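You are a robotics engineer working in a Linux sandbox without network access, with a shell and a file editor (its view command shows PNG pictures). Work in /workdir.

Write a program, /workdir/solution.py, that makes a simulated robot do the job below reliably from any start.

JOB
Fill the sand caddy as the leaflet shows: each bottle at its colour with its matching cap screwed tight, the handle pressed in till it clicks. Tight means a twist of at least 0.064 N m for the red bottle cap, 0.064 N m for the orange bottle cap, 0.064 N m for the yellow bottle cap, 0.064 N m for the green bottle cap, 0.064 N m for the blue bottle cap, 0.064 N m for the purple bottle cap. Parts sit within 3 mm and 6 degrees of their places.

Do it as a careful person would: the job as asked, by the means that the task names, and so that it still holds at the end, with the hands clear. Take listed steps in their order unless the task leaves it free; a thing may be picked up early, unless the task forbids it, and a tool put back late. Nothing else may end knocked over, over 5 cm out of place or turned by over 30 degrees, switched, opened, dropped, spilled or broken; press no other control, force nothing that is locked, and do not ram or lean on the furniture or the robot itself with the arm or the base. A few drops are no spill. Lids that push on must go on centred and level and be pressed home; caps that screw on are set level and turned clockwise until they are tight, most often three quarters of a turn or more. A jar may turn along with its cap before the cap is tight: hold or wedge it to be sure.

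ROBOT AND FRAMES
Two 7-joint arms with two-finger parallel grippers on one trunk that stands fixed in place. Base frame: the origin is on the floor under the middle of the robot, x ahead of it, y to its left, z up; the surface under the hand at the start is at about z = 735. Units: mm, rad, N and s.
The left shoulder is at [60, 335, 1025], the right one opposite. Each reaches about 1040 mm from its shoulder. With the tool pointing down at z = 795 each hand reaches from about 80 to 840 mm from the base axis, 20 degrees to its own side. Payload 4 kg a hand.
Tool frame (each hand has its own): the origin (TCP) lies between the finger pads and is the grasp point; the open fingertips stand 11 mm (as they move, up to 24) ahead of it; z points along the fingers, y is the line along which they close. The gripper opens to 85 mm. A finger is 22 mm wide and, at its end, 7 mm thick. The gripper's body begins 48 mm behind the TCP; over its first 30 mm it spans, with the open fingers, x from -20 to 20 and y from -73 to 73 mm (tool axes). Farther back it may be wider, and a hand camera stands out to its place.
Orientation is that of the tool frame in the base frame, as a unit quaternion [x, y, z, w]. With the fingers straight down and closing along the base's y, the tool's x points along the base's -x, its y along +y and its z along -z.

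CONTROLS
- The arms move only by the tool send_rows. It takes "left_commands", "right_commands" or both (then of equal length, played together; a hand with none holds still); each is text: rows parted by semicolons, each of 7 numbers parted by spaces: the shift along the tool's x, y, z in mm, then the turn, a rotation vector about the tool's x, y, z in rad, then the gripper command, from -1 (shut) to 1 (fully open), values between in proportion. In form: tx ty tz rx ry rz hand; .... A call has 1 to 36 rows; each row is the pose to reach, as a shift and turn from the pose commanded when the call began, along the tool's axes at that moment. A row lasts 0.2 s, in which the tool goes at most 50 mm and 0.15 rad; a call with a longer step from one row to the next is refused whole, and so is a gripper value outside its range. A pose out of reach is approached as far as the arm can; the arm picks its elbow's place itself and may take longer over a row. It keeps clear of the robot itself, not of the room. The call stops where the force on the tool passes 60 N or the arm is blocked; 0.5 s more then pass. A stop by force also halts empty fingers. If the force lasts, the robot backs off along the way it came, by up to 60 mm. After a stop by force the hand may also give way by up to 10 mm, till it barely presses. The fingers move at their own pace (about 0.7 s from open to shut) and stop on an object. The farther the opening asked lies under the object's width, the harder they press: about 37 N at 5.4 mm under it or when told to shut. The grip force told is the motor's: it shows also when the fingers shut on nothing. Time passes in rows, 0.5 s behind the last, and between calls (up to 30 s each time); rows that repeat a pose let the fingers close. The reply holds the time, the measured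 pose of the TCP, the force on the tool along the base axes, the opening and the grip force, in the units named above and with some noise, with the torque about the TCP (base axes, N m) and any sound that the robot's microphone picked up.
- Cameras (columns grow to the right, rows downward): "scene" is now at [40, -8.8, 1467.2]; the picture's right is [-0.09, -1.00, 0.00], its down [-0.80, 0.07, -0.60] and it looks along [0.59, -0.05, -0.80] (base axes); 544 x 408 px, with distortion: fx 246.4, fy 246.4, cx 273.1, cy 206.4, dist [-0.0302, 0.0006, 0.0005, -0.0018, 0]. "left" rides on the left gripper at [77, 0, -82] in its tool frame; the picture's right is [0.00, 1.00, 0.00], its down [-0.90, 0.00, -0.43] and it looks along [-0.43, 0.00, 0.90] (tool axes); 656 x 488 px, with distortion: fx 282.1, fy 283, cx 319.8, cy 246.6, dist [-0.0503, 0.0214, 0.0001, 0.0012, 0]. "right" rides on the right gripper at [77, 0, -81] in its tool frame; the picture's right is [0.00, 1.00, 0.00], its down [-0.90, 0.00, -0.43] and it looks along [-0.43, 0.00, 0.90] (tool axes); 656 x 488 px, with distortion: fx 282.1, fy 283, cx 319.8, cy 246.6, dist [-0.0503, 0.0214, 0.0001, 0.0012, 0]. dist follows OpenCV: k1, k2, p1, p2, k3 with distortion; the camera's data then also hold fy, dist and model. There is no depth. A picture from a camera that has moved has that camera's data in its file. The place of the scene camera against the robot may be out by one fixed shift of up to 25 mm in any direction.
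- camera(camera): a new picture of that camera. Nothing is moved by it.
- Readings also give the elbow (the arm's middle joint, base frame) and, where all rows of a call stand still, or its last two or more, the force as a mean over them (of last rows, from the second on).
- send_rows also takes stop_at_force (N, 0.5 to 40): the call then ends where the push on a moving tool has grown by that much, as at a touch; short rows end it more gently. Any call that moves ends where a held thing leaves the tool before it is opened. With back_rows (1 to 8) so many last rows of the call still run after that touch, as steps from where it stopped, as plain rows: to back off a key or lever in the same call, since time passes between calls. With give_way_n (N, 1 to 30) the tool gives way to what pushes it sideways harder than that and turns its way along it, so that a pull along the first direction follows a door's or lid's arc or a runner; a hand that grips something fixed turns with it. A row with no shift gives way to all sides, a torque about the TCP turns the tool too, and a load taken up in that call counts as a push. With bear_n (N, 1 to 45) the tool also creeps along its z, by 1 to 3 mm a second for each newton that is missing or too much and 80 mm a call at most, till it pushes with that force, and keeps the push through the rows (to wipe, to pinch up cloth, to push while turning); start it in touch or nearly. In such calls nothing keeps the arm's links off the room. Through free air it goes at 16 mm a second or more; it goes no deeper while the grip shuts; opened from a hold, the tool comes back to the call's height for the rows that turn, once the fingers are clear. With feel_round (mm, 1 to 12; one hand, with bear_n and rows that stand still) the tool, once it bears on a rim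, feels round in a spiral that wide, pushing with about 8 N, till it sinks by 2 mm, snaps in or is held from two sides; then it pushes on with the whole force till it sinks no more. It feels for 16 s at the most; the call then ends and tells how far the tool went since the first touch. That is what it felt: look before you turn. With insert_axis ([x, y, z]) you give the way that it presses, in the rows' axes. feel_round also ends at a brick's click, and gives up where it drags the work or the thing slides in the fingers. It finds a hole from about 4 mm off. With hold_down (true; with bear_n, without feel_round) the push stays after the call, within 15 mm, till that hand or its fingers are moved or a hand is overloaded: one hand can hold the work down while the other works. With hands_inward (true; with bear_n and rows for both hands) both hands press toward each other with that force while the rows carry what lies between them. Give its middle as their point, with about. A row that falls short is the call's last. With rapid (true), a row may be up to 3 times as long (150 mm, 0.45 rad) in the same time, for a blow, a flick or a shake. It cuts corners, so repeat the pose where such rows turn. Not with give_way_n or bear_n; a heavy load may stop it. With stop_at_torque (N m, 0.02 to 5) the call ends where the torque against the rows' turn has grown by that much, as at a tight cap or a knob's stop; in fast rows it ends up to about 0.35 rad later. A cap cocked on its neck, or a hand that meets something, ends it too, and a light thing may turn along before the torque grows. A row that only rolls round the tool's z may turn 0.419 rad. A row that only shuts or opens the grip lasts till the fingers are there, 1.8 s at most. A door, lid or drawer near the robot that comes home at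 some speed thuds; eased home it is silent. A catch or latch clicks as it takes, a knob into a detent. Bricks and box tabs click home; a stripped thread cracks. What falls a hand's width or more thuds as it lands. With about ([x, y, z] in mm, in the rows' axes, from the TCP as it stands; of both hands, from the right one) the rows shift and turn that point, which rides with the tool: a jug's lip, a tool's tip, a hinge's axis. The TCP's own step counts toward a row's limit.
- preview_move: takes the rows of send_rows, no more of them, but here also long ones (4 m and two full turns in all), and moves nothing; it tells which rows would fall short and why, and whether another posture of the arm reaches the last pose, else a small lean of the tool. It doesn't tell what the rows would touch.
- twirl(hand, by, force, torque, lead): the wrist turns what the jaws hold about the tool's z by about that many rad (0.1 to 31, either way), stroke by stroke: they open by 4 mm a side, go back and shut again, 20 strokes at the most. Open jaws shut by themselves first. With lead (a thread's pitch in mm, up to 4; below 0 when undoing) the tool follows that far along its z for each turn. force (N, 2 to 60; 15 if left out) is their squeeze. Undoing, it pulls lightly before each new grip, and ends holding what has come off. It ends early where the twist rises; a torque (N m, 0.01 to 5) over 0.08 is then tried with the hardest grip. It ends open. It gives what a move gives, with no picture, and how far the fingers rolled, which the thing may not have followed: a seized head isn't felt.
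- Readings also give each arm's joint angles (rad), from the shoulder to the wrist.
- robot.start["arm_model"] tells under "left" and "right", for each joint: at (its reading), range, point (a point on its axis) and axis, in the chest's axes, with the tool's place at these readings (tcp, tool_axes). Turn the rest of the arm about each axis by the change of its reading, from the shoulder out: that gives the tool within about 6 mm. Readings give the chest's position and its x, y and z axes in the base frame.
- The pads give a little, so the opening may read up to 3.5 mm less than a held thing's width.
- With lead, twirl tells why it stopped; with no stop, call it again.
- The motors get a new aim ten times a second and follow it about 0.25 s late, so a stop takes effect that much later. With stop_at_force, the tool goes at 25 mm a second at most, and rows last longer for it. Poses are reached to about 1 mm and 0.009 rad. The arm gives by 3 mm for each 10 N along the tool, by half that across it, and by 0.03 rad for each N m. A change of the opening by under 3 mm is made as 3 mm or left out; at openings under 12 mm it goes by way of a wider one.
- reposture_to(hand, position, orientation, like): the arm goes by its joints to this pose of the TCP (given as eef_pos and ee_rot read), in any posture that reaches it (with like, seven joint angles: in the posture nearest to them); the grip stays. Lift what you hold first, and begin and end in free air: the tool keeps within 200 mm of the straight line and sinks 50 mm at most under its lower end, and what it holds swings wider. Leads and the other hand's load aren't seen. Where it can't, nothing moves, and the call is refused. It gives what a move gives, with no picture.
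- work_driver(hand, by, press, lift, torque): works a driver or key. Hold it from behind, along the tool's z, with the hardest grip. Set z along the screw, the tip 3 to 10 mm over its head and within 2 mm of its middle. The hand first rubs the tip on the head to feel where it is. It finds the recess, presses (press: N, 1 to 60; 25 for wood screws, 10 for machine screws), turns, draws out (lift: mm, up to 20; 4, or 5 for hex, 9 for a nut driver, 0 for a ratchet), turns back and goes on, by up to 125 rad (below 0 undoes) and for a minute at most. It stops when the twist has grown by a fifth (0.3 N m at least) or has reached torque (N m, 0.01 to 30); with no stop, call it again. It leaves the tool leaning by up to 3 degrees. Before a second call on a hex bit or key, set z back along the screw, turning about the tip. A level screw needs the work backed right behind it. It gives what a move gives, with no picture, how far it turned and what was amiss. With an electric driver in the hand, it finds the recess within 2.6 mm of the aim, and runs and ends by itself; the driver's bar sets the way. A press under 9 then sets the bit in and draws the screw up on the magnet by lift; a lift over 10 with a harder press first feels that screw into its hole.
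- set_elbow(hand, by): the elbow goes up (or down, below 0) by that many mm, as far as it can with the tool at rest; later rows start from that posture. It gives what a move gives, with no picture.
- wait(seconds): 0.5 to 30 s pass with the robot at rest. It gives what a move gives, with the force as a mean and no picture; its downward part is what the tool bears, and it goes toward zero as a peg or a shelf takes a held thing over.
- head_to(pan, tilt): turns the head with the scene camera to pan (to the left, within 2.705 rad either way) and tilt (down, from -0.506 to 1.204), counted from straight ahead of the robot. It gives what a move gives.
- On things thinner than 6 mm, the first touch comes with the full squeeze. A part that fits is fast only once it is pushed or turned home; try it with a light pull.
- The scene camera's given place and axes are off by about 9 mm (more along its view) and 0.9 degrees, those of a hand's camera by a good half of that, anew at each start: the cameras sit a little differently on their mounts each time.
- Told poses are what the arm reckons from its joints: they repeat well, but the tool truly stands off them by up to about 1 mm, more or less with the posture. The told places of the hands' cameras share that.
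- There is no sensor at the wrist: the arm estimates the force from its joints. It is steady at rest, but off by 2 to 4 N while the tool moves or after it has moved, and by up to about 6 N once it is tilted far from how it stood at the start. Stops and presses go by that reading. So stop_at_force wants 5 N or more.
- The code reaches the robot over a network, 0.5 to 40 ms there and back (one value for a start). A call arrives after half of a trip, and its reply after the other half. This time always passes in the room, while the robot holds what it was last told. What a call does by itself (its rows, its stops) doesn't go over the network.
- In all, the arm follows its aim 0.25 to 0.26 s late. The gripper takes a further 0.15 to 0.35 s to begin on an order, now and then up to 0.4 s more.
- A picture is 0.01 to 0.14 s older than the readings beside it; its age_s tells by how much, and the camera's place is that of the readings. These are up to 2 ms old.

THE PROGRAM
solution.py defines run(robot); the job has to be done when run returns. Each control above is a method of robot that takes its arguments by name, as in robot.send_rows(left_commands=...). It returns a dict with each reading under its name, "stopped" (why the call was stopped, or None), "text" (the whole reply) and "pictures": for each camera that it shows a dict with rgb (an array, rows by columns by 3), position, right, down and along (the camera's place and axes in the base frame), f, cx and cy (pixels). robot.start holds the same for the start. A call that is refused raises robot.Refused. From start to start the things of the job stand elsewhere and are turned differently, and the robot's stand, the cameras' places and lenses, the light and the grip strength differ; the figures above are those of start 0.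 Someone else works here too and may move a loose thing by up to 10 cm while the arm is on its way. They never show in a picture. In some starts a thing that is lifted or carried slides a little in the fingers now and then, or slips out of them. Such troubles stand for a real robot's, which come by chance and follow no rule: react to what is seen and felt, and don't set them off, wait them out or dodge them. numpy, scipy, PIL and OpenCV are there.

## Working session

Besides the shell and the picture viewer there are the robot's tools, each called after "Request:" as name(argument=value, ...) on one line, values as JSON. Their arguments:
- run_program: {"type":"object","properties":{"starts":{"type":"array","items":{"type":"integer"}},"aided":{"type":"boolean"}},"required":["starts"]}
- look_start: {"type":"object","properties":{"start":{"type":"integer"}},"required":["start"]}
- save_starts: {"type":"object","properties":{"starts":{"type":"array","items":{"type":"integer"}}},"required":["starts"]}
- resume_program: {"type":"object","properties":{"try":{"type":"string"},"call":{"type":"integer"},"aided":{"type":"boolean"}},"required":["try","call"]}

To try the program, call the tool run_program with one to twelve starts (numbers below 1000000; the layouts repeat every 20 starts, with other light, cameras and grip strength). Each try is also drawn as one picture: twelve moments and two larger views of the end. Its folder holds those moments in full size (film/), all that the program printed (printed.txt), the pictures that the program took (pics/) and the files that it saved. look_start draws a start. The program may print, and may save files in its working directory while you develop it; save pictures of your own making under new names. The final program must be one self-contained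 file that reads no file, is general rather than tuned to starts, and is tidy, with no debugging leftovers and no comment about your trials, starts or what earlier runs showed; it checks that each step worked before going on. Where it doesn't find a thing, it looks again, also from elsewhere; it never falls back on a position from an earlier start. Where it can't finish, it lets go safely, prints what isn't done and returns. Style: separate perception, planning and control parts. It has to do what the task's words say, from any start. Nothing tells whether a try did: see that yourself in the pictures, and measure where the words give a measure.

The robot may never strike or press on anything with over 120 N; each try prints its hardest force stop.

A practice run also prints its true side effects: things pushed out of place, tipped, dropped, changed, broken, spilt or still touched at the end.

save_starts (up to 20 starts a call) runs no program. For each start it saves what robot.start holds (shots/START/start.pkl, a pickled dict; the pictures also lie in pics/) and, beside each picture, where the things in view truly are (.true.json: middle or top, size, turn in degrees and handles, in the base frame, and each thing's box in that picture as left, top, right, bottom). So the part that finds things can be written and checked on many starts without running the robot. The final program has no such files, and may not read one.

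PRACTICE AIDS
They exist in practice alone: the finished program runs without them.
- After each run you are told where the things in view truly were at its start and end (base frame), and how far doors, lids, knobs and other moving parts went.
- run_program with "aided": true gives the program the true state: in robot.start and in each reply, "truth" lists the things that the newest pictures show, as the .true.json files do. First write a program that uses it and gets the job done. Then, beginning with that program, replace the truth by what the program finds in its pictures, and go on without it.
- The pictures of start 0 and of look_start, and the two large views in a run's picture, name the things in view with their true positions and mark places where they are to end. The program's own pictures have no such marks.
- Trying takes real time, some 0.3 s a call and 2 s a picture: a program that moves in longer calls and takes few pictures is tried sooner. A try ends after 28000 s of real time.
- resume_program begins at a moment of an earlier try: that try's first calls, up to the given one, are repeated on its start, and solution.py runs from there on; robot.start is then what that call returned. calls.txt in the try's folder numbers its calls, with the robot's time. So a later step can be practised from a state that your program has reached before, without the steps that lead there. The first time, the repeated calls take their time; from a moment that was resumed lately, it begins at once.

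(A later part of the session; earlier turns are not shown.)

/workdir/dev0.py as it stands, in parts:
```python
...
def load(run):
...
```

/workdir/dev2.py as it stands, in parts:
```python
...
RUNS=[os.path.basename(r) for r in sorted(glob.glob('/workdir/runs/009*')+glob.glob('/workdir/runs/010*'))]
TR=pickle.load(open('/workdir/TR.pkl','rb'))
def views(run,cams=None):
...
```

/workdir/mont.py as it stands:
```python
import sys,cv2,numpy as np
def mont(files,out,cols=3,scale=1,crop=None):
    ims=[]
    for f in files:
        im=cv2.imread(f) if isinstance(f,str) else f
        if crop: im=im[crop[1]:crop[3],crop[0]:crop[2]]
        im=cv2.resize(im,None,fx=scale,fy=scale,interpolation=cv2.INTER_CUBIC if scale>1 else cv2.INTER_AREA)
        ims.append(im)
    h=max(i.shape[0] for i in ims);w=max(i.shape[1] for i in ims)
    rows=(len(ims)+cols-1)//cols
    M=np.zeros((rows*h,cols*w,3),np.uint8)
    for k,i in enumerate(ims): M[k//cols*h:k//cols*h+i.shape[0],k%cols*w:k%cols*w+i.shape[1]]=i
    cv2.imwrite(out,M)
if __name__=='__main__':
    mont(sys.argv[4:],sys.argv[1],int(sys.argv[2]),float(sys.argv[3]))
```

```bash
cd /workdir; ls; cat src/a_geom.py src/b_parts.py
```

```text
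M0.pkl
MO.pkl
TR.pkl
dev0.py
dev1.py
dev2.py
e1.py
lib0.py
lib1.py
mont.py
pics
runs
shots
solution.py
src
start0
v
import functools
import itertools

import cv2
import numpy as np
from scipy.optimize import least_squares
from scipy.spatial import ConvexHull
from scipy.spatial.transform import Rotation

# ======================================================================
# Geometry. Poses are 4x4 matrices; lengths are mm, angles rad.
# ======================================================================

X, Y, Z = np.eye(3)


def pose(position=(0, 0, 0), rotation=None):
    result = np.eye(4)
    result[:3, 3] = position
    if rotation is not None:
        result[:3, :3] = rotation
    return result


def rot(vector):
    return cv2.Rodrigues(np.asarray(vector, float))[0]


def rotvec(matrix):
    return Rotation.from_matrix(matrix[:3, :3]).as_rotvec()


def shift(x=0.0, y=0.0, z=0.0):
    return pose((x, y, z))


def turn(axis, angle):
    return pose(rotation=rot(np.asarray(axis, float) * angle))


def inverse(frame):
    return pose(-frame[:3, :3].T @ frame[:3, 3], frame[:3, :3].T)


def apply(frame, points):
    return np.asarray(points, float) @ frame[:3, :3].T + frame[:3, 3]


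def unit(vectors):
    vectors = np.asarray(vectors, float)
    return vectors / np.maximum(np.linalg.norm(vectors, axis=-1, keepdims=True), 1e-9)


def heading(frame):
    return float(np.arctan2(frame[1, 0], frame[0, 0]))


def wrap(angle, period=2 * np.pi):
    return (angle + period / 2) % period - period / 2


def angle_between(a, b):
    return float(np.arccos(np.clip(unit(a) @ unit(b), -1, 1)))


def swing(a, b):
    """The smallest rotation that takes direction a to direction b."""
    axis = np.cross(unit(a), unit(b))
    if np.linalg.norm(axis) < 1e-9:
        axis = np.cross(a, X if abs(unit(a)[0]) < 0.9 else Y)
    return rot(unit(axis) * angle_between(a, b))


def blend(a, b, share):
    return pose(a[:3, 3] + share * (b[:3, 3] - a[:3, 3]),
                a[:3, :3] @ rot(share * rotvec(inverse(a) @ b)))


def block(xs, ys, zs, bevel=0.0):
    """Corner points of a box between the given bounds, its edges rounded by bevel."""
    low, high = np.array([xs, ys, zs], float).T
    signs = np.array(list(itertools.product((-1, 1), repeat=3)))
    corners = (low + high) / 2 + signs * ((high - low) / 2 - bevel)
    if not bevel:
        return corners
    ways = unit([w for w in itertools.product((0, 1), repeat=3) if any(w)])
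    return (corners[:, None] + bevel * signs[:, None] * ways).reshape(-1, 3)


def ring(radius, z=0.0, x=0.0, y=0.0, count=24):
    angles = np.arange(count) * 2 * np.pi / count
    radius = radius * (1 + (np.pi / count) ** 2 / 3)
    return np.c_[x + radius * np.cos(angles), y + radius * np.sin(angles), np.full(count, z)]


def lathe(*profile, count=24):
    """Points of a solid of revolution about z, from (radius, height) pairs."""
    return np.vstack([ring(radius, z, count=count) for radius, z in profile])


def rectangle(x, y, half_x, half_y, z):
    return np.array([[x + a * half_x, y + b * half_y, z] for a, b in ((-1, -1), (1, -1), (1, 1), (-1, 1))])


def along_line(a, b, spacing):
    count = max(1, int(round(np.linalg.norm(b - a) / spacing)))
    return a + ((np.arange(count) + 0.5) / count)[:, None] * (b - a)


class Solid:
    """A convex piece of a thing: its bounding planes and points spread over its edges and faces."""

    def __init__(self, points, colour=None, spacing=3.0, crease=0.9):
        hull = ConvexHull(points)
        self.colour = colour
        self.corners = hull.points[hull.vertices]
        _, first = np.unique(hull.equations.round(4), axis=0, return_index=True)
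        self.planes = hull.equations[first]
        self.centre = (self.corners.max(0) + self.corners.min(0)) / 2
        self.radius = np.linalg.norm(self.corners - self.centre, axis=1).max()
        edges, faces = [], []
        for i, (triangle, neighbours) in enumerate(zip(hull.simplices, hull.neighbors)):
            normal = hull.equations[i, :3]
            for k, j in enumerate(neighbours):
                bend = angle_between(normal, hull.equations[j, :3])
                if j > i and bend > 1e-3:
                    a, b = hull.points[np.delete(triangle, k)]
                    spots = along_line(a, b, spacing)
                    rest = [*unit(b - a), *normal, *hull.equations[j, :3], bend > crease,
                            np.linalg.norm(b - a) / len(spots)]
                    edges += [[*spot, *rest] for spot in spots]
            a, b, c = hull.points[triangle]
            faces.append([*a, *b, *c, *normal, np.linalg.norm(np.cross(b - a, c - a)) / 2])
        self.edges = np.array(edges)
        faces = np.array(faces)
        area = np.cumsum(faces[:, 12])
        index = np.arange(max(12, int(area[-1] / (2.5 * spacing ** 2)))) + 0.5
        chosen = faces[np.searchsorted(area, index / len(index) * area[-1])]
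        u, v = np.sqrt(index * 0.7548777 % 1)[:, None], (index * 0.5698403 % 1)[:, None]
        self.skin = (1 - u) * chosen[:, 0:3] + u * (1 - v) * chosen[:, 3:6] + u * v * chosen[:, 6:9]
        self.skin_normals = chosen[:, 9:12]

    def distance(self, points):
        """Distance of points from the piece, below zero inside it; too small near its corners."""
        return (points @ self.planes[:, :3].T + self.planes[:, 3]).max(-1)

    def hides(self, eye, points, margin):
        """Which sight lines from eye to the points pass through the piece, grown by margin."""
        start = self.planes[:, :3] @ eye + self.planes[:, 3] - margin
        rate = (points - eye) @ self.planes[:, :3].T
        cut = -start / np.where(np.abs(rate) < 1e-9, 1e-9, rate)
        enter = np.where(rate < 0, cut, 0).max(1)
        leave = np.where(rate >= 0, cut, 1).min(1)
        return enter < leave


def mark(outline, normal=Z, spacing=3.0):
    """Edge points along a closed outline that is drawn on, or cut into, a face."""
    rows = []
    for a, b in zip(outline, np.roll(outline, -1, axis=0)):
        spots = along_line(a, b, spacing)
        rest = [*unit(b - a), *normal, *normal, True, np.linalg.norm(b - a) / len(spots)]
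        rows += [[*spot, *rest] for spot in spots]
    return np.array(rows)


class Shape:
    """A rigid thing's form: convex solids, and marks on them."""

    def __init__(self, solids, marks=()):
        self.solids = solids
        self.edges = np.vstack([solid.edges for solid in solids] + list(marks))
        self.corners = np.vstack([solid.corners for solid in solids])
        self.centre = (self.corners.max(0) + self.corners.min(0)) / 2
        self.radius = np.linalg.norm(self.corners - self.centre, axis=1).max()
        self.skin = np.vstack([solid.skin for solid in solids])
        self.skin_normals = np.vstack([solid.skin_normals for solid in solids])
        self.skin_colours = np.concatenate([[solid.colour or ""] * len(solid.skin) for solid in solids])

    def distance(self, points):
        return np.min([solid.distance(points) for solid in self.solids], axis=0)

    def hides(self, eye, points, margin):
        return np.any([solid.hides(eye, points, margin) for solid in self.solids], axis=0)

    def outline(self, eye):
        """Points, directions and lengths of the edges that show from eye, in the thing's frame."""
        sight = unit(eye - self.edges[:, 0:3])
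        first = (sight * self.edges[:, 6:9]).sum(1)
        second = (sight * self.edges[:, 9:12]).sum(1)
        shown = (first * second < 0) | ((self.edges[:, 12] > 0) & (np.minimum(first, second) > 0.12))
        edges = self.edges[shown]
        edges = edges[~self.hides(eye, edges[:, 0:3] + 0.3 * sight[shown], -0.05)]
        return edges[:, 0:3], edges[:, 3:6], edges[:, 13]


# ======================================================================
# The parts of the kit and the hand. Each thing's origin is the middle of its foot.
# ======================================================================

TABLE_Z = 735.0
BOARD = 9.0
CADDY_TOP = 28.0
POCKETS = {"red": (-66, 52), "orange": (0, 52), "yellow": (66, 52),
           "green": (-66, -52), "blue": (0, -52), "purple": (66, -52)}


def caddy_shape():
    marks = [mark(ring(6.1, CADDY_TOP, -66, count=12)), mark(rectangle(0, 0, 8.6, 8.6, CADDY_TOP)),
             mark(ring(4.9, CADDY_TOP, 52, count=12)), mark(ring(4.9, CADDY_TOP, 86, count=12))]
    marks += [mark(rectangle(x, y, 19, 19, CADDY_TOP), spacing=5) for x, y in POCKETS.values()]
    return Shape([Solid(block((-100, 100), (-81, 81), (0, CADDY_TOP)), "wood", 5)], marks)


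def bottle_shape(colour):
    return Shape([Solid(block((-17, 17), (-17, 17), (0, 53), 1.0), colour),
                  Solid(block((-17, 17), (-17, 17), (49, 61), 3.5), "white"),
                  Solid(lathe((11, 61), (11, 75.5)), "white")])


def cap_shape(colour):
    return Shape([Solid(lathe((14.3, 0), (14.3, 18)), colour)])


def funnel_shape():
    return Shape([Solid(lathe((4, 0), (4, 31), count=12), "white"),
                  Solid(lathe((5, 30), (20, 50), (20, 64)), "white")], [mark(ring(18, 64))])


def spoon_shape():
    bowl = lathe((3, 73), (7, 77), (9, 86), (7.5, 96), (0.5, 101), count=8) * (1, 0.3, 1)
    return Shape([Solid(lathe((3, 0), (3, 75), count=12), "pink"), Solid(bowl, "pink")])


def brush_shape():
    return Shape([Solid(lathe((3, 0), (3, 70), count=12), "teal"),
                  Solid(lathe((3.4, 70), (3.4, 84), count=12)),
                  Solid(lathe((3.4, 84), (5.3, 94), (5, 104), count=12), "black")])


def handle_shape():
    return Shape([Solid(block((-7, 7), (-7, 7), (0, 17)), "wood"),
                  Solid(block((-9.5, 9.5), (-9.5, 9.5), (17, 103)), "wood"),
                  Solid(block((-28, 28), (-10, 10), (103, 120), 3), "wood")])


def tip_reach(opening):
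    """How far the fingertips stand ahead of the TCP."""
    return float(np.sqrt(57.5 ** 2 - (opening / 2 - 5.7) ** 2)) - 33.0


@functools.lru_cache(None)
def finger_solids(opening):
    """Pads, links and palm at an opening, in the tool's frame."""
    y, tip = opening / 2, tip_reach(opening)
    crank = 0.8 * (1 - opening / 85)
    knuckle = (30.6 + 31.5 * np.cos(crank) + 4.1 * np.sin(crank), -83.5 + 31.5 * np.sin(crank) - 4.1 * np.cos(crank))

    def bar(half_width, radius, *joints):
        return [(x, a + radius * np.cos(t), b + radius * np.sin(t))
                for x in (-half_width, half_width) for a, b in joints for t in np.arange(8) * np.pi / 4]

    inner, outer = (y + 7.5, tip - 44.5), (y + 25.5, tip - 51)
    pad = [(x, y + a, tip + b) for x in (-11, 11) for a, b in ((0, 0), (7, 0), (12, -20), (14, -38), (0, -38))]
    parts = [pad, bar(13.5, 6, inner, outer), bar(19.5, 6.5, inner, (13.2, -77.5)),
             bar(13.5, 6.5, outer, knuckle, (30.6, -83.5))]
    solids = [Solid(np.array(part) * (1, side, 1), spacing=3.5) for part in parts for side in (1, -1)]
    return solids + [Solid(np.vstack([block((-30, 30), (-38, 38), (-100, -66)), lathe((38, -100), (38, -78), count=12)]), spacing=6)]
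```

```bash
cd /workdir; cat src/c_view.py src/kin.py; cat dev2.py dev0.py
```

```text
# ======================================================================
# Perception
# ======================================================================

class Camera:
    """A hand camera: where it sits on the tool, and the gains that take out its colour cast."""

    def __init__(self):
        axes = np.array([[0, 1, 0], [-0.9023, 0, -0.4310], [-0.4310, 0, 0.9023]]).T
        self.nominal = pose((77, 0, -81.5), Rotation.from_matrix(axes).as_matrix())
        self.mount = self.nominal.copy()
        self.gains = np.ones(3, np.float32)

    def balance(self, views):
        """Take the brightest of the pale surfaces for neutral."""
        pixels = np.vstack([view.rgb[:280:4, ::4].reshape(-1, 3) for view in views]).astype(np.float32)
        pixels = pixels[(pixels.max(1) < 250) & (pixels.min(1) > 40)]
        self.gains = np.ones(3, np.float32)
        for paleness in (0.35, 0.2, 0.12):
            even = pixels * self.gains
            pale = pixels[np.ptp(even, axis=1) < paleness * even.max(1)]
            if len(pale) < 200:
                break
            white = np.median(pale[pale.sum(1) >= np.percentile(pale.sum(1), 75)], axis=0)
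            self.gains = (white.mean() / white).astype(np.float32)
        for view in views:
            view.image = None


class View:
    """One picture of a hand camera, with the pose and the opening of that hand."""

    def __init__(self, picture, camera, position, opening):
        self.rgb = picture["rgb"]
        self.camera = camera
        self.opening = opening
        self.lens = [picture[key] for key in ("f", "fy", "cx", "cy")] + list(picture["dist"])
        axes = Rotation.from_matrix(np.array([picture[key] for key in ("right", "down", "along")]).T)
        self.tool = pose(position, axes.as_matrix() @ camera.nominal[:3, :3].T)
        self.image = None
        self.free = None
        self.colours = {}

    @property
    def frame(self):
        return self.tool @ self.camera.mount

    @property
    def eye(self):
        return self.frame[:3, 3]

    def project(self, points):
        """Pixel places of points; those behind or far beside the camera land off the picture."""
        fx, fy, cx, cy, k1, k2, p1, p2, k3 = self.lens
        frame = self.frame
        local = (points - frame[:3, 3]) @ frame[:3, :3]
        depth = np.maximum(local[..., 2], 1.0)
        x, y = np.clip(local[..., 0] / depth, -1.6, 1.6), np.clip(local[..., 1] / depth, -1.6, 1.6)
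        r2 = x * x + y * y
        stretch = 1 + r2 * (k1 + r2 * (k2 + r2 * k3))
        return np.stack([fx * (x * stretch + 2 * p1 * x * y + p2 * (r2 + 2 * x * x)) + cx,
                         fy * (y * stretch + 2 * p2 * x * y + p1 * (r2 + 2 * y * y)) + cy], -1)

    def smooth(self):
        """The picture with its cast and exposure evened out, and lightly smoothed."""
        if self.image is None:
            level = np.percentile(self.rgb[:280:4, ::4].max(2), 60)
            even = self.rgb * (self.camera.gains * np.float32(150 / max(level, 20)))
            self.image = cv2.GaussianBlur(even, (0, 0), 0.8)
            self.free, self.colours = None, {}
        return self.image

    def open_area(self):
        """1 where the picture isn't taken up by the camera's own hand."""
        if self.free is None:
            self.free = np.zeros(self.rgb.shape[:2], np.uint8)
            self.free[2:-2, 2:-2] = 1
            for solid in finger_solids(round(self.opening)):
                spots = self.project(apply(self.tool, solid.corners)).round().astype(np.int32)
                cv2.fillConvexPoly(self.free, cv2.convexHull(spots), 0)
            self.free = cv2.erode(self.free, np.ones((5, 5), np.uint8))
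        return self.free

    def likeness(self, colour):
        """How well each pixel fits the named colour, from 0 to 1."""
        image = self.smooth()
        if colour not in self.colours:
            self.colours[colour] = (255 * colour_likeness(image, colour)).astype(np.uint8)
        return self.colours[colour] * np.float32(1 / 255)

    def shows(self, points, screens=()):
        """Which points lie in the picture with nothing of the screens before them."""
        shown = sample(self.open_area(), self.project(points)[None], cv2.INTER_NEAREST)[0] > 0
        eye, middle = self.eye, points.mean(0)
        spread = np.linalg.norm(points - middle, axis=1).max()
        for shape, frame in screens:
            if segment_distance(apply(frame, shape.centre), eye, middle) < shape.radius + spread and shown.any():
                back = inverse(frame)
                nearer = points[shown] + 1.5 * unit(eye - points[shown])
                shown[shown] = ~shape.hides(apply(back, eye), apply(back, nearer), 0.5)
        return shown


def sample(image, spots, method=cv2.INTER_LINEAR):
    return cv2.remap(image, spots.astype(np.float32), None, method, borderMode=cv2.BORDER_CONSTANT)


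def segment_distance(point, a, b):
    share = np.clip((point - a) @ (b - a) / max((b - a) @ (b - a), 1e-9), 0, 1)
    return np.linalg.norm(a + share * (b - a) - point)


class EdgeMatch:
    """A shape's edge points in one view, each paired with the likeliest picture edge within reach (mm)."""

    def __init__(self, view, shape, frame, reach, screens=()):
        points, directions, lengths = shape.outline(apply(inverse(frame), view.eye))
        points, directions = apply(frame, points), directions @ frame[:3, :3].T
        shown = view.shows(points, screens) if len(points) else np.zeros(0, bool)
        self.points, directions, lengths = points[shown], directions[shown], lengths[shown]
        self.slopes = np.zeros((0, 3))
        self.misses = self.weights = self.contrast = self.spans = self.scales = np.zeros(0)
        if not shown.any():
            return
        spots = view.project(self.points)
        slopes = np.stack([view.project(self.points + 0.1 * axis) - spots for axis in (X, Y, Z)], -1) / 0.1
        tangents = np.einsum("nij,nj->ni", slopes, directions)
        self.spans = np.linalg.norm(tangents, axis=1) * lengths
        tangents = unit(tangents)
        normals = tangents[:, ::-1] * (-1, 1)
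        self.slopes = np.einsum("ni,nij->nj", normals, slopes)
        self.scales = np.maximum(reach * np.linalg.norm(self.slopes, axis=1), 1.6)
        extent = min(np.ceil(self.scales.max()) + 1.5, 24)
        offsets = np.arange(-extent, extent + 0.1, 0.5)
        across = spots[:, None] + offsets[:, None] * normals[:, None]
        strips = [sample(view.smooth(), across + side * tangents[:, None], cv2.INTER_CUBIC) for side in (-1.5, 0, 1.5)]
        profile = sum(strips) / 3
        level = 0.5 + profile[:, 1:-1].max(2) / 300
        steep = np.linalg.norm(profile[:, 2:] - profile[:, :-2], axis=2)
        askew = np.linalg.norm(strips[2] - strips[0], axis=2)[:, 1:-1] / 3
        clean = np.maximum(steep - askew, 0) / level
        clean *= sample(view.open_area(), across[:, 1:-1], cv2.INTER_NEAREST)
        peaks = (steep[:, 1:-1] >= steep[:, 2:]) & (steep[:, 1:-1] > steep[:, :-2])
        nearness = np.maximum(1 - (offsets[2:-2] / self.scales[:, None]) ** 2, 0)
        merit = peaks * np.sqrt(clean[:, 1:-1]) * nearness
        rows, best = np.arange(len(spots)), merit.argmax(1) + 1
        before, at, after = steep[rows, best - 1], steep[rows, best], steep[rows, best + 1]
        self.misses = offsets[best + 1] + np.clip(0.25 * (before - after) / np.minimum(before - 2 * at + after, -1e-6), -0.5, 0.5)
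        self.contrast = np.where(merit.max(1) > 0, np.clip((clean[rows, best] - 1.0) / 5.0, 0, 1), 0)
        self.weights = self.contrast * np.minimum(self.spans, 8) / 8

    def motion(self, basis):
        """How each point's place across its edge changes with a shift along and a turn about the axes of basis."""
        turning = np.cross(self.points - basis[:3, 3], self.slopes)
        return np.c_[self.slopes @ basis[:3, :3], turning @ basis[:3, :3]]

    def support(self):
        """The length of outline that lies on picture edges, and all of its length, in pixels."""
        return (self.spans * self.contrast * np.exp(-(self.misses / 1.3) ** 2)).sum(), self.spans.sum()


def robust_step(slopes, matches, pull, spread):
    """The least-squares step that brings points on their edges, held back by a prior of the given spread."""
    misses, weights, scales = (np.concatenate([getattr(match, name) for match in matches])
                               for name in ("misses", "weights", "scales"))
    step = np.zeros(slopes.shape[1])
    for tolerance in (0.8, 0.5, 0.35):
        weight = weights / (1 + ((misses - slopes @ step) / (tolerance * scales)) ** 2) ** 2
        step = np.linalg.solve((slopes.T * weight) @ slopes + np.diag(spread ** -2.0),
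                               (slopes.T * weight) @ misses - pull / spread ** 2)
    return step


def twist(step):
    return pose(step[:3], rot(step[3:6]))


def fit(shape, frame, views, spread, screens=(), reaches=(4, 2.5, 1.5, 1, 1), basis=None):
    """Move a shape till its edges lie on those in the views.

    spread tells how free it is to shift along and turn about the axes of basis, by default
    the base's axes at the shape's middle.
    """
    basis = pose(apply(frame, shape.centre)) if basis is None else basis
    spread = np.maximum(np.array(spread, float), 1e-5)
    total = np.zeros(6)
    for reach in reaches:
        current = basis @ twist(total) @ inverse(basis) @ frame
        matches = [EdgeMatch(view, shape, current, reach, screens) for view in views]
        moved = basis @ shift(*total[:3])
        total += robust_step(np.vstack([match.motion(moved) for match in matches]), matches, total, spread)
    return basis @ twist(total) @ inverse(basis) @ frame


def calibrate(camera, views, shape, frames):
    """Find a camera's mount from views of one shape, whose pose in each was found with the mount as it was."""
    level = (20, 20, 12, 0.03, 0.03, 0.1)
    frames = [fit(shape, frame, [view], level, reaches=(6, 4, 3, 2, 1.5, 1)) for view, frame in zip(views, frames)]
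    seen = [inverse(view.frame) @ frame for view, frame in zip(views, frames)]
    marks = shape.corners - shape.centre

    def unpack(values):
        return camera.nominal @ twist(values[:6]), pose(values[6:9], rot(Z * values[9]))

    def errors(values):
        mount, frame = unpack(values)
        gaps = [apply(view.tool @ mount @ relative, marks) - apply(frame, marks) for view, relative in zip(views, seen)]
        prior = np.r_[values[:3] / 8, values[3:6] / 0.012, (values[8] - TABLE_Z) / 2]
        return np.r_[np.ravel(gaps), prior]

    first = np.r_[np.zeros(6), frames[0][:3, 3], heading(frames[0])]
    camera.mount, frame = unpack(least_squares(errors, first, loss="cauchy", x_scale=[1] * 3 + [0.01] * 3 + [1] * 3 + [0.01]).x)
    for view in views:
        view.free = None
    return frame


class Kinematics:
    """One arm's joints, from the model that the robot gives at the start."""

    def __init__(self, start, side):
        model = start["arm_model"][side]
        chest = pose(start["chest position"], np.array(start["chest axes"]).T)
        self.zero = np.array(model["at"])
        self.limits = np.array(model["range"]).T
        self.points = apply(chest, model["point"])
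        self.axes = unit(np.array(model["axis"]) @ chest[:3, :3].T)
        self.tool = chest @ pose(model["tcp"], Rotation.from_matrix(np.array(model["tool_axes"]).T).as_matrix())
        self.shoulder = self.points[1]
        self.reach = sum(np.linalg.norm(self.points[a] - self.points[a + 2]) for a in (1, 3))
        self.hand_length = np.linalg.norm(self.tool[:3, 3] - self.points[5])

    def forward(self, joints):
        """The tool's pose, and each joint's place and axis."""
        frame, points, axes = np.eye(4), [], []
        for point, axis, angle in zip(self.points, self.axes, joints - self.zero):
            points.append(frame[:3, :3] @ point + frame[:3, 3])
            axes.append(frame[:3, :3] @ axis)
            rotation = rot(axis * angle)
            frame = frame @ pose(point - rotation @ point, rotation)
        return frame @ self.tool, np.array(points), np.array(axes)

    def wrist(self, tool):
        return tool[:3, 3] - self.hand_length * tool[:3, 2]

    def slack(self, tool):
        """How much farther the arm could stretch at this pose."""
        return self.reach - np.linalg.norm(self.wrist(tool) - self.shoulder)

    def solve(self, tool):
        """Joint angles with the elbow up for a pose, or None where it is out of comfortable reach."""
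        if self.slack(tool) < 6:
            return None
        way = self.wrist(tool) - self.shoulder
        joints = np.array([0.0, 0.7, 0.0, 1.2, 0.0, 1.2, 0.0])
        seen = self.forward(joints)[1][5] - self.shoulder
        joints[0] = self.axes[0, 2] * wrap(np.arctan2(way[1], way[0]) - np.arctan2(seen[1], seen[0]))
        reached, _, axes = self.forward(joints)
        joints[6] = rotvec(tool @ inverse(reached)) @ axes[6]
        free = [0, 1, 3, 4, 5, 6]
        for _ in range(40):
            reached, points, axes = self.forward(joints)
            error = np.r_[(tool[:3, 3] - reached[:3, 3]) / 300, cv2.Rodrigues(tool[:3, :3] @ reached[:3, :3].T)[0][:, 0]]
            if np.abs(error).max() < 1e-3:
                joints = wrap(joints)
                margin = np.array([0.1, 0.1, 0.1, 0.1, 0.3, 0.1, 0.3])
                inside = (joints > self.limits[0] + margin) & (joints < self.limits[1] - margin)
                return joints if inside.all() else None
            jacobian = np.c_[np.cross(axes, reached[:3, 3] - points) / 300, axes][free].T
            step = np.linalg.solve(jacobian.T @ jacobian + 1e-4 * np.eye(6), jacobian.T @ error)
            joints[free] += step * min(1.0, 0.5 / np.abs(step).max())
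        return None
import glob,os,pickle,time
for f in sorted(glob.glob('/workdir/src/[a-z]_*.py')): exec(compile(open(f).read(),f,'exec'))
from dev0 import load
from mont import mont
np.set_printoptions(precision=2,suppress=True,linewidth=200)
RUNS=[os.path.basename(r) for r in sorted(glob.glob('/workdir/runs/009*')+glob.glob('/workdir/runs/010*'))]
TR=pickle.load(open('/workdir/TR.pkl','rb'))
def views(run,cams=None):
    cams=cams or {h:Camera() for h in('left','right')}; out=[]
    for p in load(run):
        if p['cam']=='scene': continue
        v=View(p,cams[p['cam']],p['tp'],p['w']); v.tag=p['tag'][4:]; v.side=p['cam']; out.append(v)
    for h in cams:
        vs=[v for v in out if v.side==h]
        if vs: cams[h].balance(vs[:6])
    return cams,out
def tpose(t): return pose([*t['centre'][:2],t['foot_top_z'][0]],rot(Z*np.radians(t['yaw'])))
def crop(v,items,centre,half,size=400,hand=False):
    c=v.project(np.array(centre,float)); r=half*v.lens[0]/np.linalg.norm(v.eye-centre); s=size/(2*r)
    im=cv2.warpAffine(v.rgb[...,::-1],np.array([[s,0,size/2-s*c[0]],[0,s,size/2-s*c[1]]]),(size,size),flags=cv2.INTER_CUBIC)
    for sh,F in items:
        P=apply(F,sh.outline(apply(inverse(F),v.eye))[0])
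        if len(P)==0: continue
        if not hand: P=P[v.shows(P)]
        for q in (v.project(P)-c)*s+size/2: cv2.circle(im,tuple(np.clip(q*8,-1e5,1e5).astype(int)),7,(255,255,0),-1,cv2.LINE_AA,3)
    return im
import pickle,cv2,numpy as np
from scipy.spatial.transform import Rotation as Rot
np.set_printoptions(precision=2,suppress=True,linewidth=200)
def load(run):
    L=pickle.load(open(f'runs/{run}/log.pkl','rb')); out=[]; last=None
    for t,r in L:
        if 'left_eef_pos' in r: last=r
        for c,p in r['pictures'].items():
            p=dict(p)
            if p['rgb'].ndim<3: p['rgb']=cv2.imdecode(p['rgb'],1)
            p['cam']=c; p['tag']=t; p['truth']=r.get('truth')
            if c!='scene':
                p['tp']=np.array(last[c+'_eef_pos']); p['tR']=Rot.from_quat(last[c+'_ee_rot']).as_matrix(); p['w']=last[c+'_width']
            out.append(p)
    return out
def proj(p,X):
    R=np.array([p['right'],p['down'],p['along']]); Y=(X-p['position'])@R.T
    x=Y[...,0]/Y[...,2]; y=Y[...,1]/Y[...,2]; k1,k2,p1,p2,k3=p['dist']; r2=x*x+y*y
    d=1+r2*(k1+r2*k2)
    return np.stack([p['f']*(x*d+2*p1*x*y+p2*(r2+2*x*x))+p['cx'],p['fy']*(y*d+p1*(r2+2*y*y)+2*p2*x*y)+p['cy']],-1)
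```

```bash
cd /workdir; cat lib1.py e1.py
```

```text
import pickle
DOWN=np.diag([-1.,1,-1])
def down(p,yaw=0,pitch=0): return pose(p,rot(Z*yaw)@rot(-Y*pitch)@DOWN)
def look_pose(target,dist,yaw=0,pitch=0):
    R=down(target,yaw,pitch)[:3,:3]
    al=R@unit(np.array([-0.431-0.25,0,0.9023])) if False else R@np.array([-0.431,0,0.9023])
    return pose(np.array(target,float)-al*dist-R@np.array([77,0,-82.]),R)
np.set_printoptions(precision=2,suppress=True,linewidth=200)
class B:
    def __init__(s,robot):
        s.r=robot; s.last=robot.start; s.g={'left':1,'right':1}; s.log=[]; s.k={h:Kinematics(robot.start,h) for h in s.g}
        s.cmd={h:s.pose(h) for h in s.g}
        s.T={t['name']:t for t in robot.start.get('truth',[])}
    def pose(s,h): return pose(s.last[h+'_eef_pos'],Rotation.from_quat(s.last[h+'_ee_rot']).as_matrix())
    def rec(s,r,tag=''):
        if 'left_eef_pos' in r: s.last=r
        for t in r.get('truth') or []: s.T[t['name']]=t
        s.log.append((tag,r)); return r
    def show(s,h,tag,T=None):
        r=s.last; P=s.pose(h)
        extra=[l for l in r['text'].split('\n') if not l.startswith(('left','right','chest','head','time'))]
        print(tag,h,'t',r['time_s'],P[:3,3],'' if T is None else (P[:3,3]-T[:3,3],rotvec(P@inverse(T))*1000),'F',r[h+'_ft_force'],'Tz',r[h+'_ft_torque'][2],'w',r[h+'_width'],r[h+'_finger_force'],extra)
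    def call(s,name,tag='',**kw): return s.rec(getattr(s.r,name)(**kw),tag or name)
    def rows(s,h,rows,**kw):
        return s.rec(s.r.send_rows(**{h+'_commands':';'.join(' '.join('%.4f'%v for v in [*r,s.g[h]]) for r in rows)},**kw),'move')
    def move(s,h,T,g=None,step=40,rstep=0.13,hold=0,**kw):
        if g is not None: s.g[h]=g
        D=inverse(s.cmd[h])@T; d=D[:3,3]; w=rotvec(D)
        n=int(max(1,np.ceil(np.linalg.norm(d)/step),np.ceil(np.linalg.norm(w)/rstep)))
        r=s.rows(h,[np.r_[d,w]*min(k,n)/n for k in range(1,n+1+hold)],**kw)
        s.cmd[h]=s.pose(h) if r['stopped'] or 'bear_n' in kw else T
        return r
    def grip(s,h,w):
        s.g[h]=max(-1,w/42.5-1); return s.rows(h,[np.zeros(6)])
    def go(s,h,T):
        q=s.k[h].solve(T)
        if q is None: print('no ik',h,T[:3,3]); return None
        s.cmd[h]=T
        try: return s.call('reposture_to',hand=h,position=T[:3,3].tolist(),orientation=Rotation.from_matrix(T[:3,:3]).as_quat().tolist(),like=q.tolist())
        except s.r.Refused as e: print('refused',e)
    def cam(s,c,tag=''):
        return s.rec(s.r.camera(camera=c),'cam '+tag)
    def save(s):
        for t,r in s.log:
            for p in r['pictures'].values():
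                if p['rgb'].ndim==3: p['rgb']=cv2.imencode('.png',p['rgb'])[1]
        pickle.dump(s.log,open('log.pkl','wb'))

    def tr(s,n,cam='scene'):
        if cam: s.cam(cam)
        t=s.T[n]; print('  truth',n,t['centre'],t['yaw'],t['tilt'],t['foot_top_z']); return np.array(t['centre']),np.radians(t['yaw'])
    def best(s,h,p,yaws):
        c=[(abs(q[6]),y) for y in yaws for q in [s.k[h].solve(down(p,y))] if q is not None]
        return min(c)[1]
def travel(b,h,T):
    k=b.k[h]; q1=k.solve(T); q0=k.solve(b.cmd[h])
    if q1 is None: print('no ik',T[:3,3]); return False
    if q0 is None or abs(q0-b.last[h+'_joint angles']).max()>1.0: return b.go(h,T)
    dense=[k.forward(q0+(q1-q0)*f)[0] for f in np.linspace(0,1,100)]
    dense[-1]=T
    P=[];prev=b.cmd[h]
    for i,D in enumerate(dense):
        E=inverse(prev)@dense[min(i+1,99)]
        if i==99 or np.linalg.norm(E[:3,3])>47 or np.linalg.norm(rotvec(E))>0.14: P.append(D); prev=D
    for i in range(0,len(P),18):
        A=inverse(b.cmd[h]); r=b.rows(h,[np.r_[(A@D)[:3,3],rotvec(A@D)] for D in P[i:i+18]]); b.cmd[h]=P[i:i+18][-1]
        if r['stopped']: print(r['stopped']); b.cmd[h]=b.pose(h); return False
    e=np.linalg.norm(b.pose(h)[:3,3]-T[:3,3])
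    if e>2: print('short',e,b.last[h+'_joint angles'],q1)
    return True
def lean_to_reach(k,T,slack=25):
    out=unit((T[:3,3]-k.shoulder)*[1,1,0]); ax=np.cross(out,Z)
    for a in np.arange(0,0.8,0.03):
        U=pose(T[:3,3],rot(ax*a)@T[:3,:3])
        if k.slack(U)>slack: break
    return U
def run(robot):
  b=B(robot)
  try:
    c=np.array(b.T['sand caddy']['centre']); sp=np.array(b.T['pink sand spoon']['centre'])
    park={'left':down([330,400,1020],3.14),'right':down([330,-400,1020],3.14)}
    for h in park: b.go(h,park[h])
    b.cam('scene')
    for h,sg in (('right',-1),('left',1)):
        k=b.k[h]
        def view(p,dy,tag,lean=(0,0)):
            p=np.array(p,float); az=np.arctan2(*(p-k.shoulder)[1::-1])
            T=down(p,az+np.pi+dy); T[:3,:3]=rot([*lean,0])@T[:3,:3]
            T=lean_to_reach(k,T)
            if travel(b,h,T): b.cam(h,tag)
        view([430,sg*170,1060],sg*1.3,'high',(0,-0.3))
        view([450,0,1060],sg*2.0,'high',(0,-0.3))
        c2=c-unit((c-k.shoulder)*[1,1,0])*max(0,np.linalg.norm((c-k.shoulder)[:2])-640)*0.6
        for dy,o,z in ((2.2,(-40,40),900),(0.7,(-10,-50),930),(-0.7,(-50,-30),900),(-2.2,(0,40),920)):
            view([c2[0]+o[0],c2[1]+sg*o[1],z],sg*dy,'cal')
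        m=np.array([sp[0]-80,sp[1]+250+(220 if h=='left' else -270),0])
        for dy,o in ((-2.2,(20,-30)),(-0.7,(-40,50)),(0.7,(20,30)),(2.2,(-20,-50))):
            view(m+[o[0],sg*o[1],945],sg*dy,'survey')
        travel(b,h,park[h])
  finally: b.save()
```

View /workdir/start0/pics/000_scene.png

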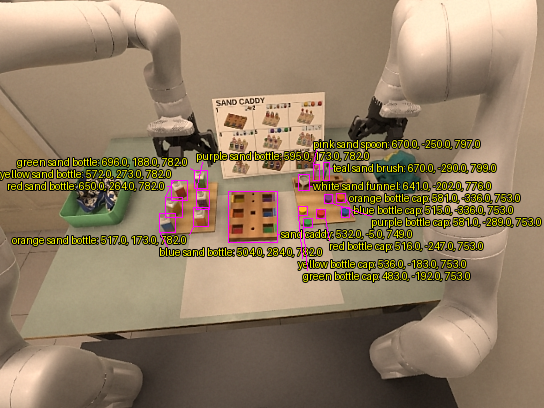

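```bash
cd /workdir; cat mont.py; cat > t1.py <<'E'
exec(open('dev2.py').read())
MO=pickle.load(open('MO.pkl','rb'))
print(type(MO),list(MO)[:4]); print(RUNS)
run=RUNS[4]
for t in (TR[run].values() if isinstance(TR[run],dict) else TR[run]): print(t)
cams,vs=views(run)
ims=[v.rgb[...,::-1] for v in vs if v.tag!='cal']
W=np.vstack([np.hstack(ims[i:i+3]) for i in range(0,12,3)])
cv2.imwrite('v/a.png',cv2.resize(W,None,fx=0.8,fy=0.8,interpolation=cv2.INTER_AREA))
E
python t1.py
```

```text
import sys,cv2,numpy as np
def mont(files,out,cols=3,scale=1,crop=None):
    ims=[]
    for f in files:
        im=cv2.imread(f) if isinstance(f,str) else f
        if crop: im=im[crop[1]:crop[3],crop[0]:crop[2]]
        im=cv2.resize(im,None,fx=scale,fy=scale,interpolation=cv2.INTER_CUBIC if scale>1 else cv2.INTER_AREA)
        ims.append(im)
    h=max(i.shape[0] for i in ims);w=max(i.shape[1] for i in ims)
    rows=(len(ims)+cols-1)//cols
    M=np.zeros((rows*h,cols*w,3),np.uint8)
    for k,i in enumerate(ims): M[k//cols*h:k//cols*h+i.shape[0],k%cols*w:k%cols*w+i.shape[1]]=i
    cv2.imwrite(out,M)
if __name__=='__main__':
    mont(sys.argv[4:],sys.argv[1],int(sys.argv[2]),float(sys.argv[3]))
<class 'dict'> ['009_start1', '009_start14', '009_start17', '009_start19']
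['009_start1', '009_start14', '009_start17', '009_start19', '010_start20', '010_start22', '010_start23', '010_start25', '010_start26', '010_start28', '010_start29', '010_start31', '010_start32', '010_start33', '010_start35', '010_start38']
{'name': 'sand caddy', 'centre': [532.0, -5.0, 749.0], 'size': [200.0, 162.0, 28.0], 'yaw': -3.0, 'tilt': 0, 'foot_top_z': [735.0, 763.0]}
{'name': 'red sand bottle', 'centre': [650.0, 264.0, 782.0], 'size': [34.0, 34.0, 76.0], 'yaw': 33.0, 'tilt': 0, 'foot_top_z': [744.0, 819.0]}
{'name': 'orange sand bottle', 'centre': [517.0, 173.0, 782.0], 'size': [34.0, 34.0, 76.0], 'yaw': -90.0, 'tilt': 0, 'foot_top_z': [744.0, 819.0]}
{'name': 'yellow sand bottle', 'centre': [572.0, 273.0, 782.0], 'size': [34.0, 34.0, 76.0], 'yaw': -27.0, 'tilt': 0, 'foot_top_z': [744.0, 819.0]}
{'name': 'green sand bottle', 'centre': [696.0, 188.0, 782.0], 'size': [34.0, 34.0, 76.0], 'yaw': -5.0, 'tilt': 0, 'foot_top_z': [744.0, 819.0]}
{'name': 'blue sand bottle', 'centre': [504.0, 284.0, 782.0], 'size': [34.0, 34.0, 76.0], 'yaw': 14.0, 'tilt': 0, 'foot_top_z': [744.0, 819.0]}
{'name': 'purple sand bottle', 'centre': [595.0, 173.0, 782.0], 'size': [34.0, 34.0, 76.0], 'yaw': -90.0, 'tilt': 0, 'foot_top_z': [744.0, 819.0]}
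{'name': 'white sand funnel', 'centre': [641.0, -202.0, 776.0], 'size': [40.0, 40.0, 64.0], 'yaw': 167.0, 'tilt': 0, 'foot_top_z': [744.0, 808.0]}
{'name': 'pink sand spoon', 'centre': [670.0, -250.0, 797.0], 'size': [18.0, 6.0, 101.0], 'yaw': -90.0, 'tilt': 0, 'foot_top_z': [747.0, 848.0]}
{'name': 'teal sand brush', 'centre': [670.0, -290.0, 799.0], 'size': [11.0, 11.0, 104.0], 'yaw': -90.0, 'tilt': 0, 'foot_top_z': [747.0, 851.0]}
{'name': 'red bottle cap', 'centre': [516.0, -247.0, 753.0], 'size': [29.0, 29.0, 18.0], 'yaw': -86.0, 'tilt': 0, 'foot_top_z': [744.0, 762.0]}
{'name': 'orange bottle cap', 'centre': [581.0, -336.0, 753.0], 'size': [29.0, 29.0, 18.0], 'yaw': -90.0, 'tilt': 0, 'foot_top_z': [744.0, 762.0]}
{'name': 'yellow bottle cap', 'centre': [536.0, -183.0, 753.0], 'size': [29.0, 29.0, 18.0], 'yaw': -48.0, 'tilt': 0, 'foot_top_z': [744.0, 762.0]}
{'name': 'green bottle cap', 'centre': [483.0, -192.0, 753.0], 'size': [29.0, 29.0, 18.0], 'yaw': 83.0, 'tilt': 0, 'foot_top_z': [744.0, 762.0]}
{'name': 'blue bottle cap', 'centre': [515.0, -336.0, 753.0], 'size': [29.0, 29.0, 18.0], 'yaw': -90.0, 'tilt': 0, 'foot_top_z': [744.0, 762.0]}
{'name': 'purple bottle cap', 'centre': [581.0, -289.0, 753.0], 'size': [29.0, 29.0, 18.0], 'yaw': 119.0, 'tilt': 0, 'foot_top_z': [744.0, 762.0]}
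```

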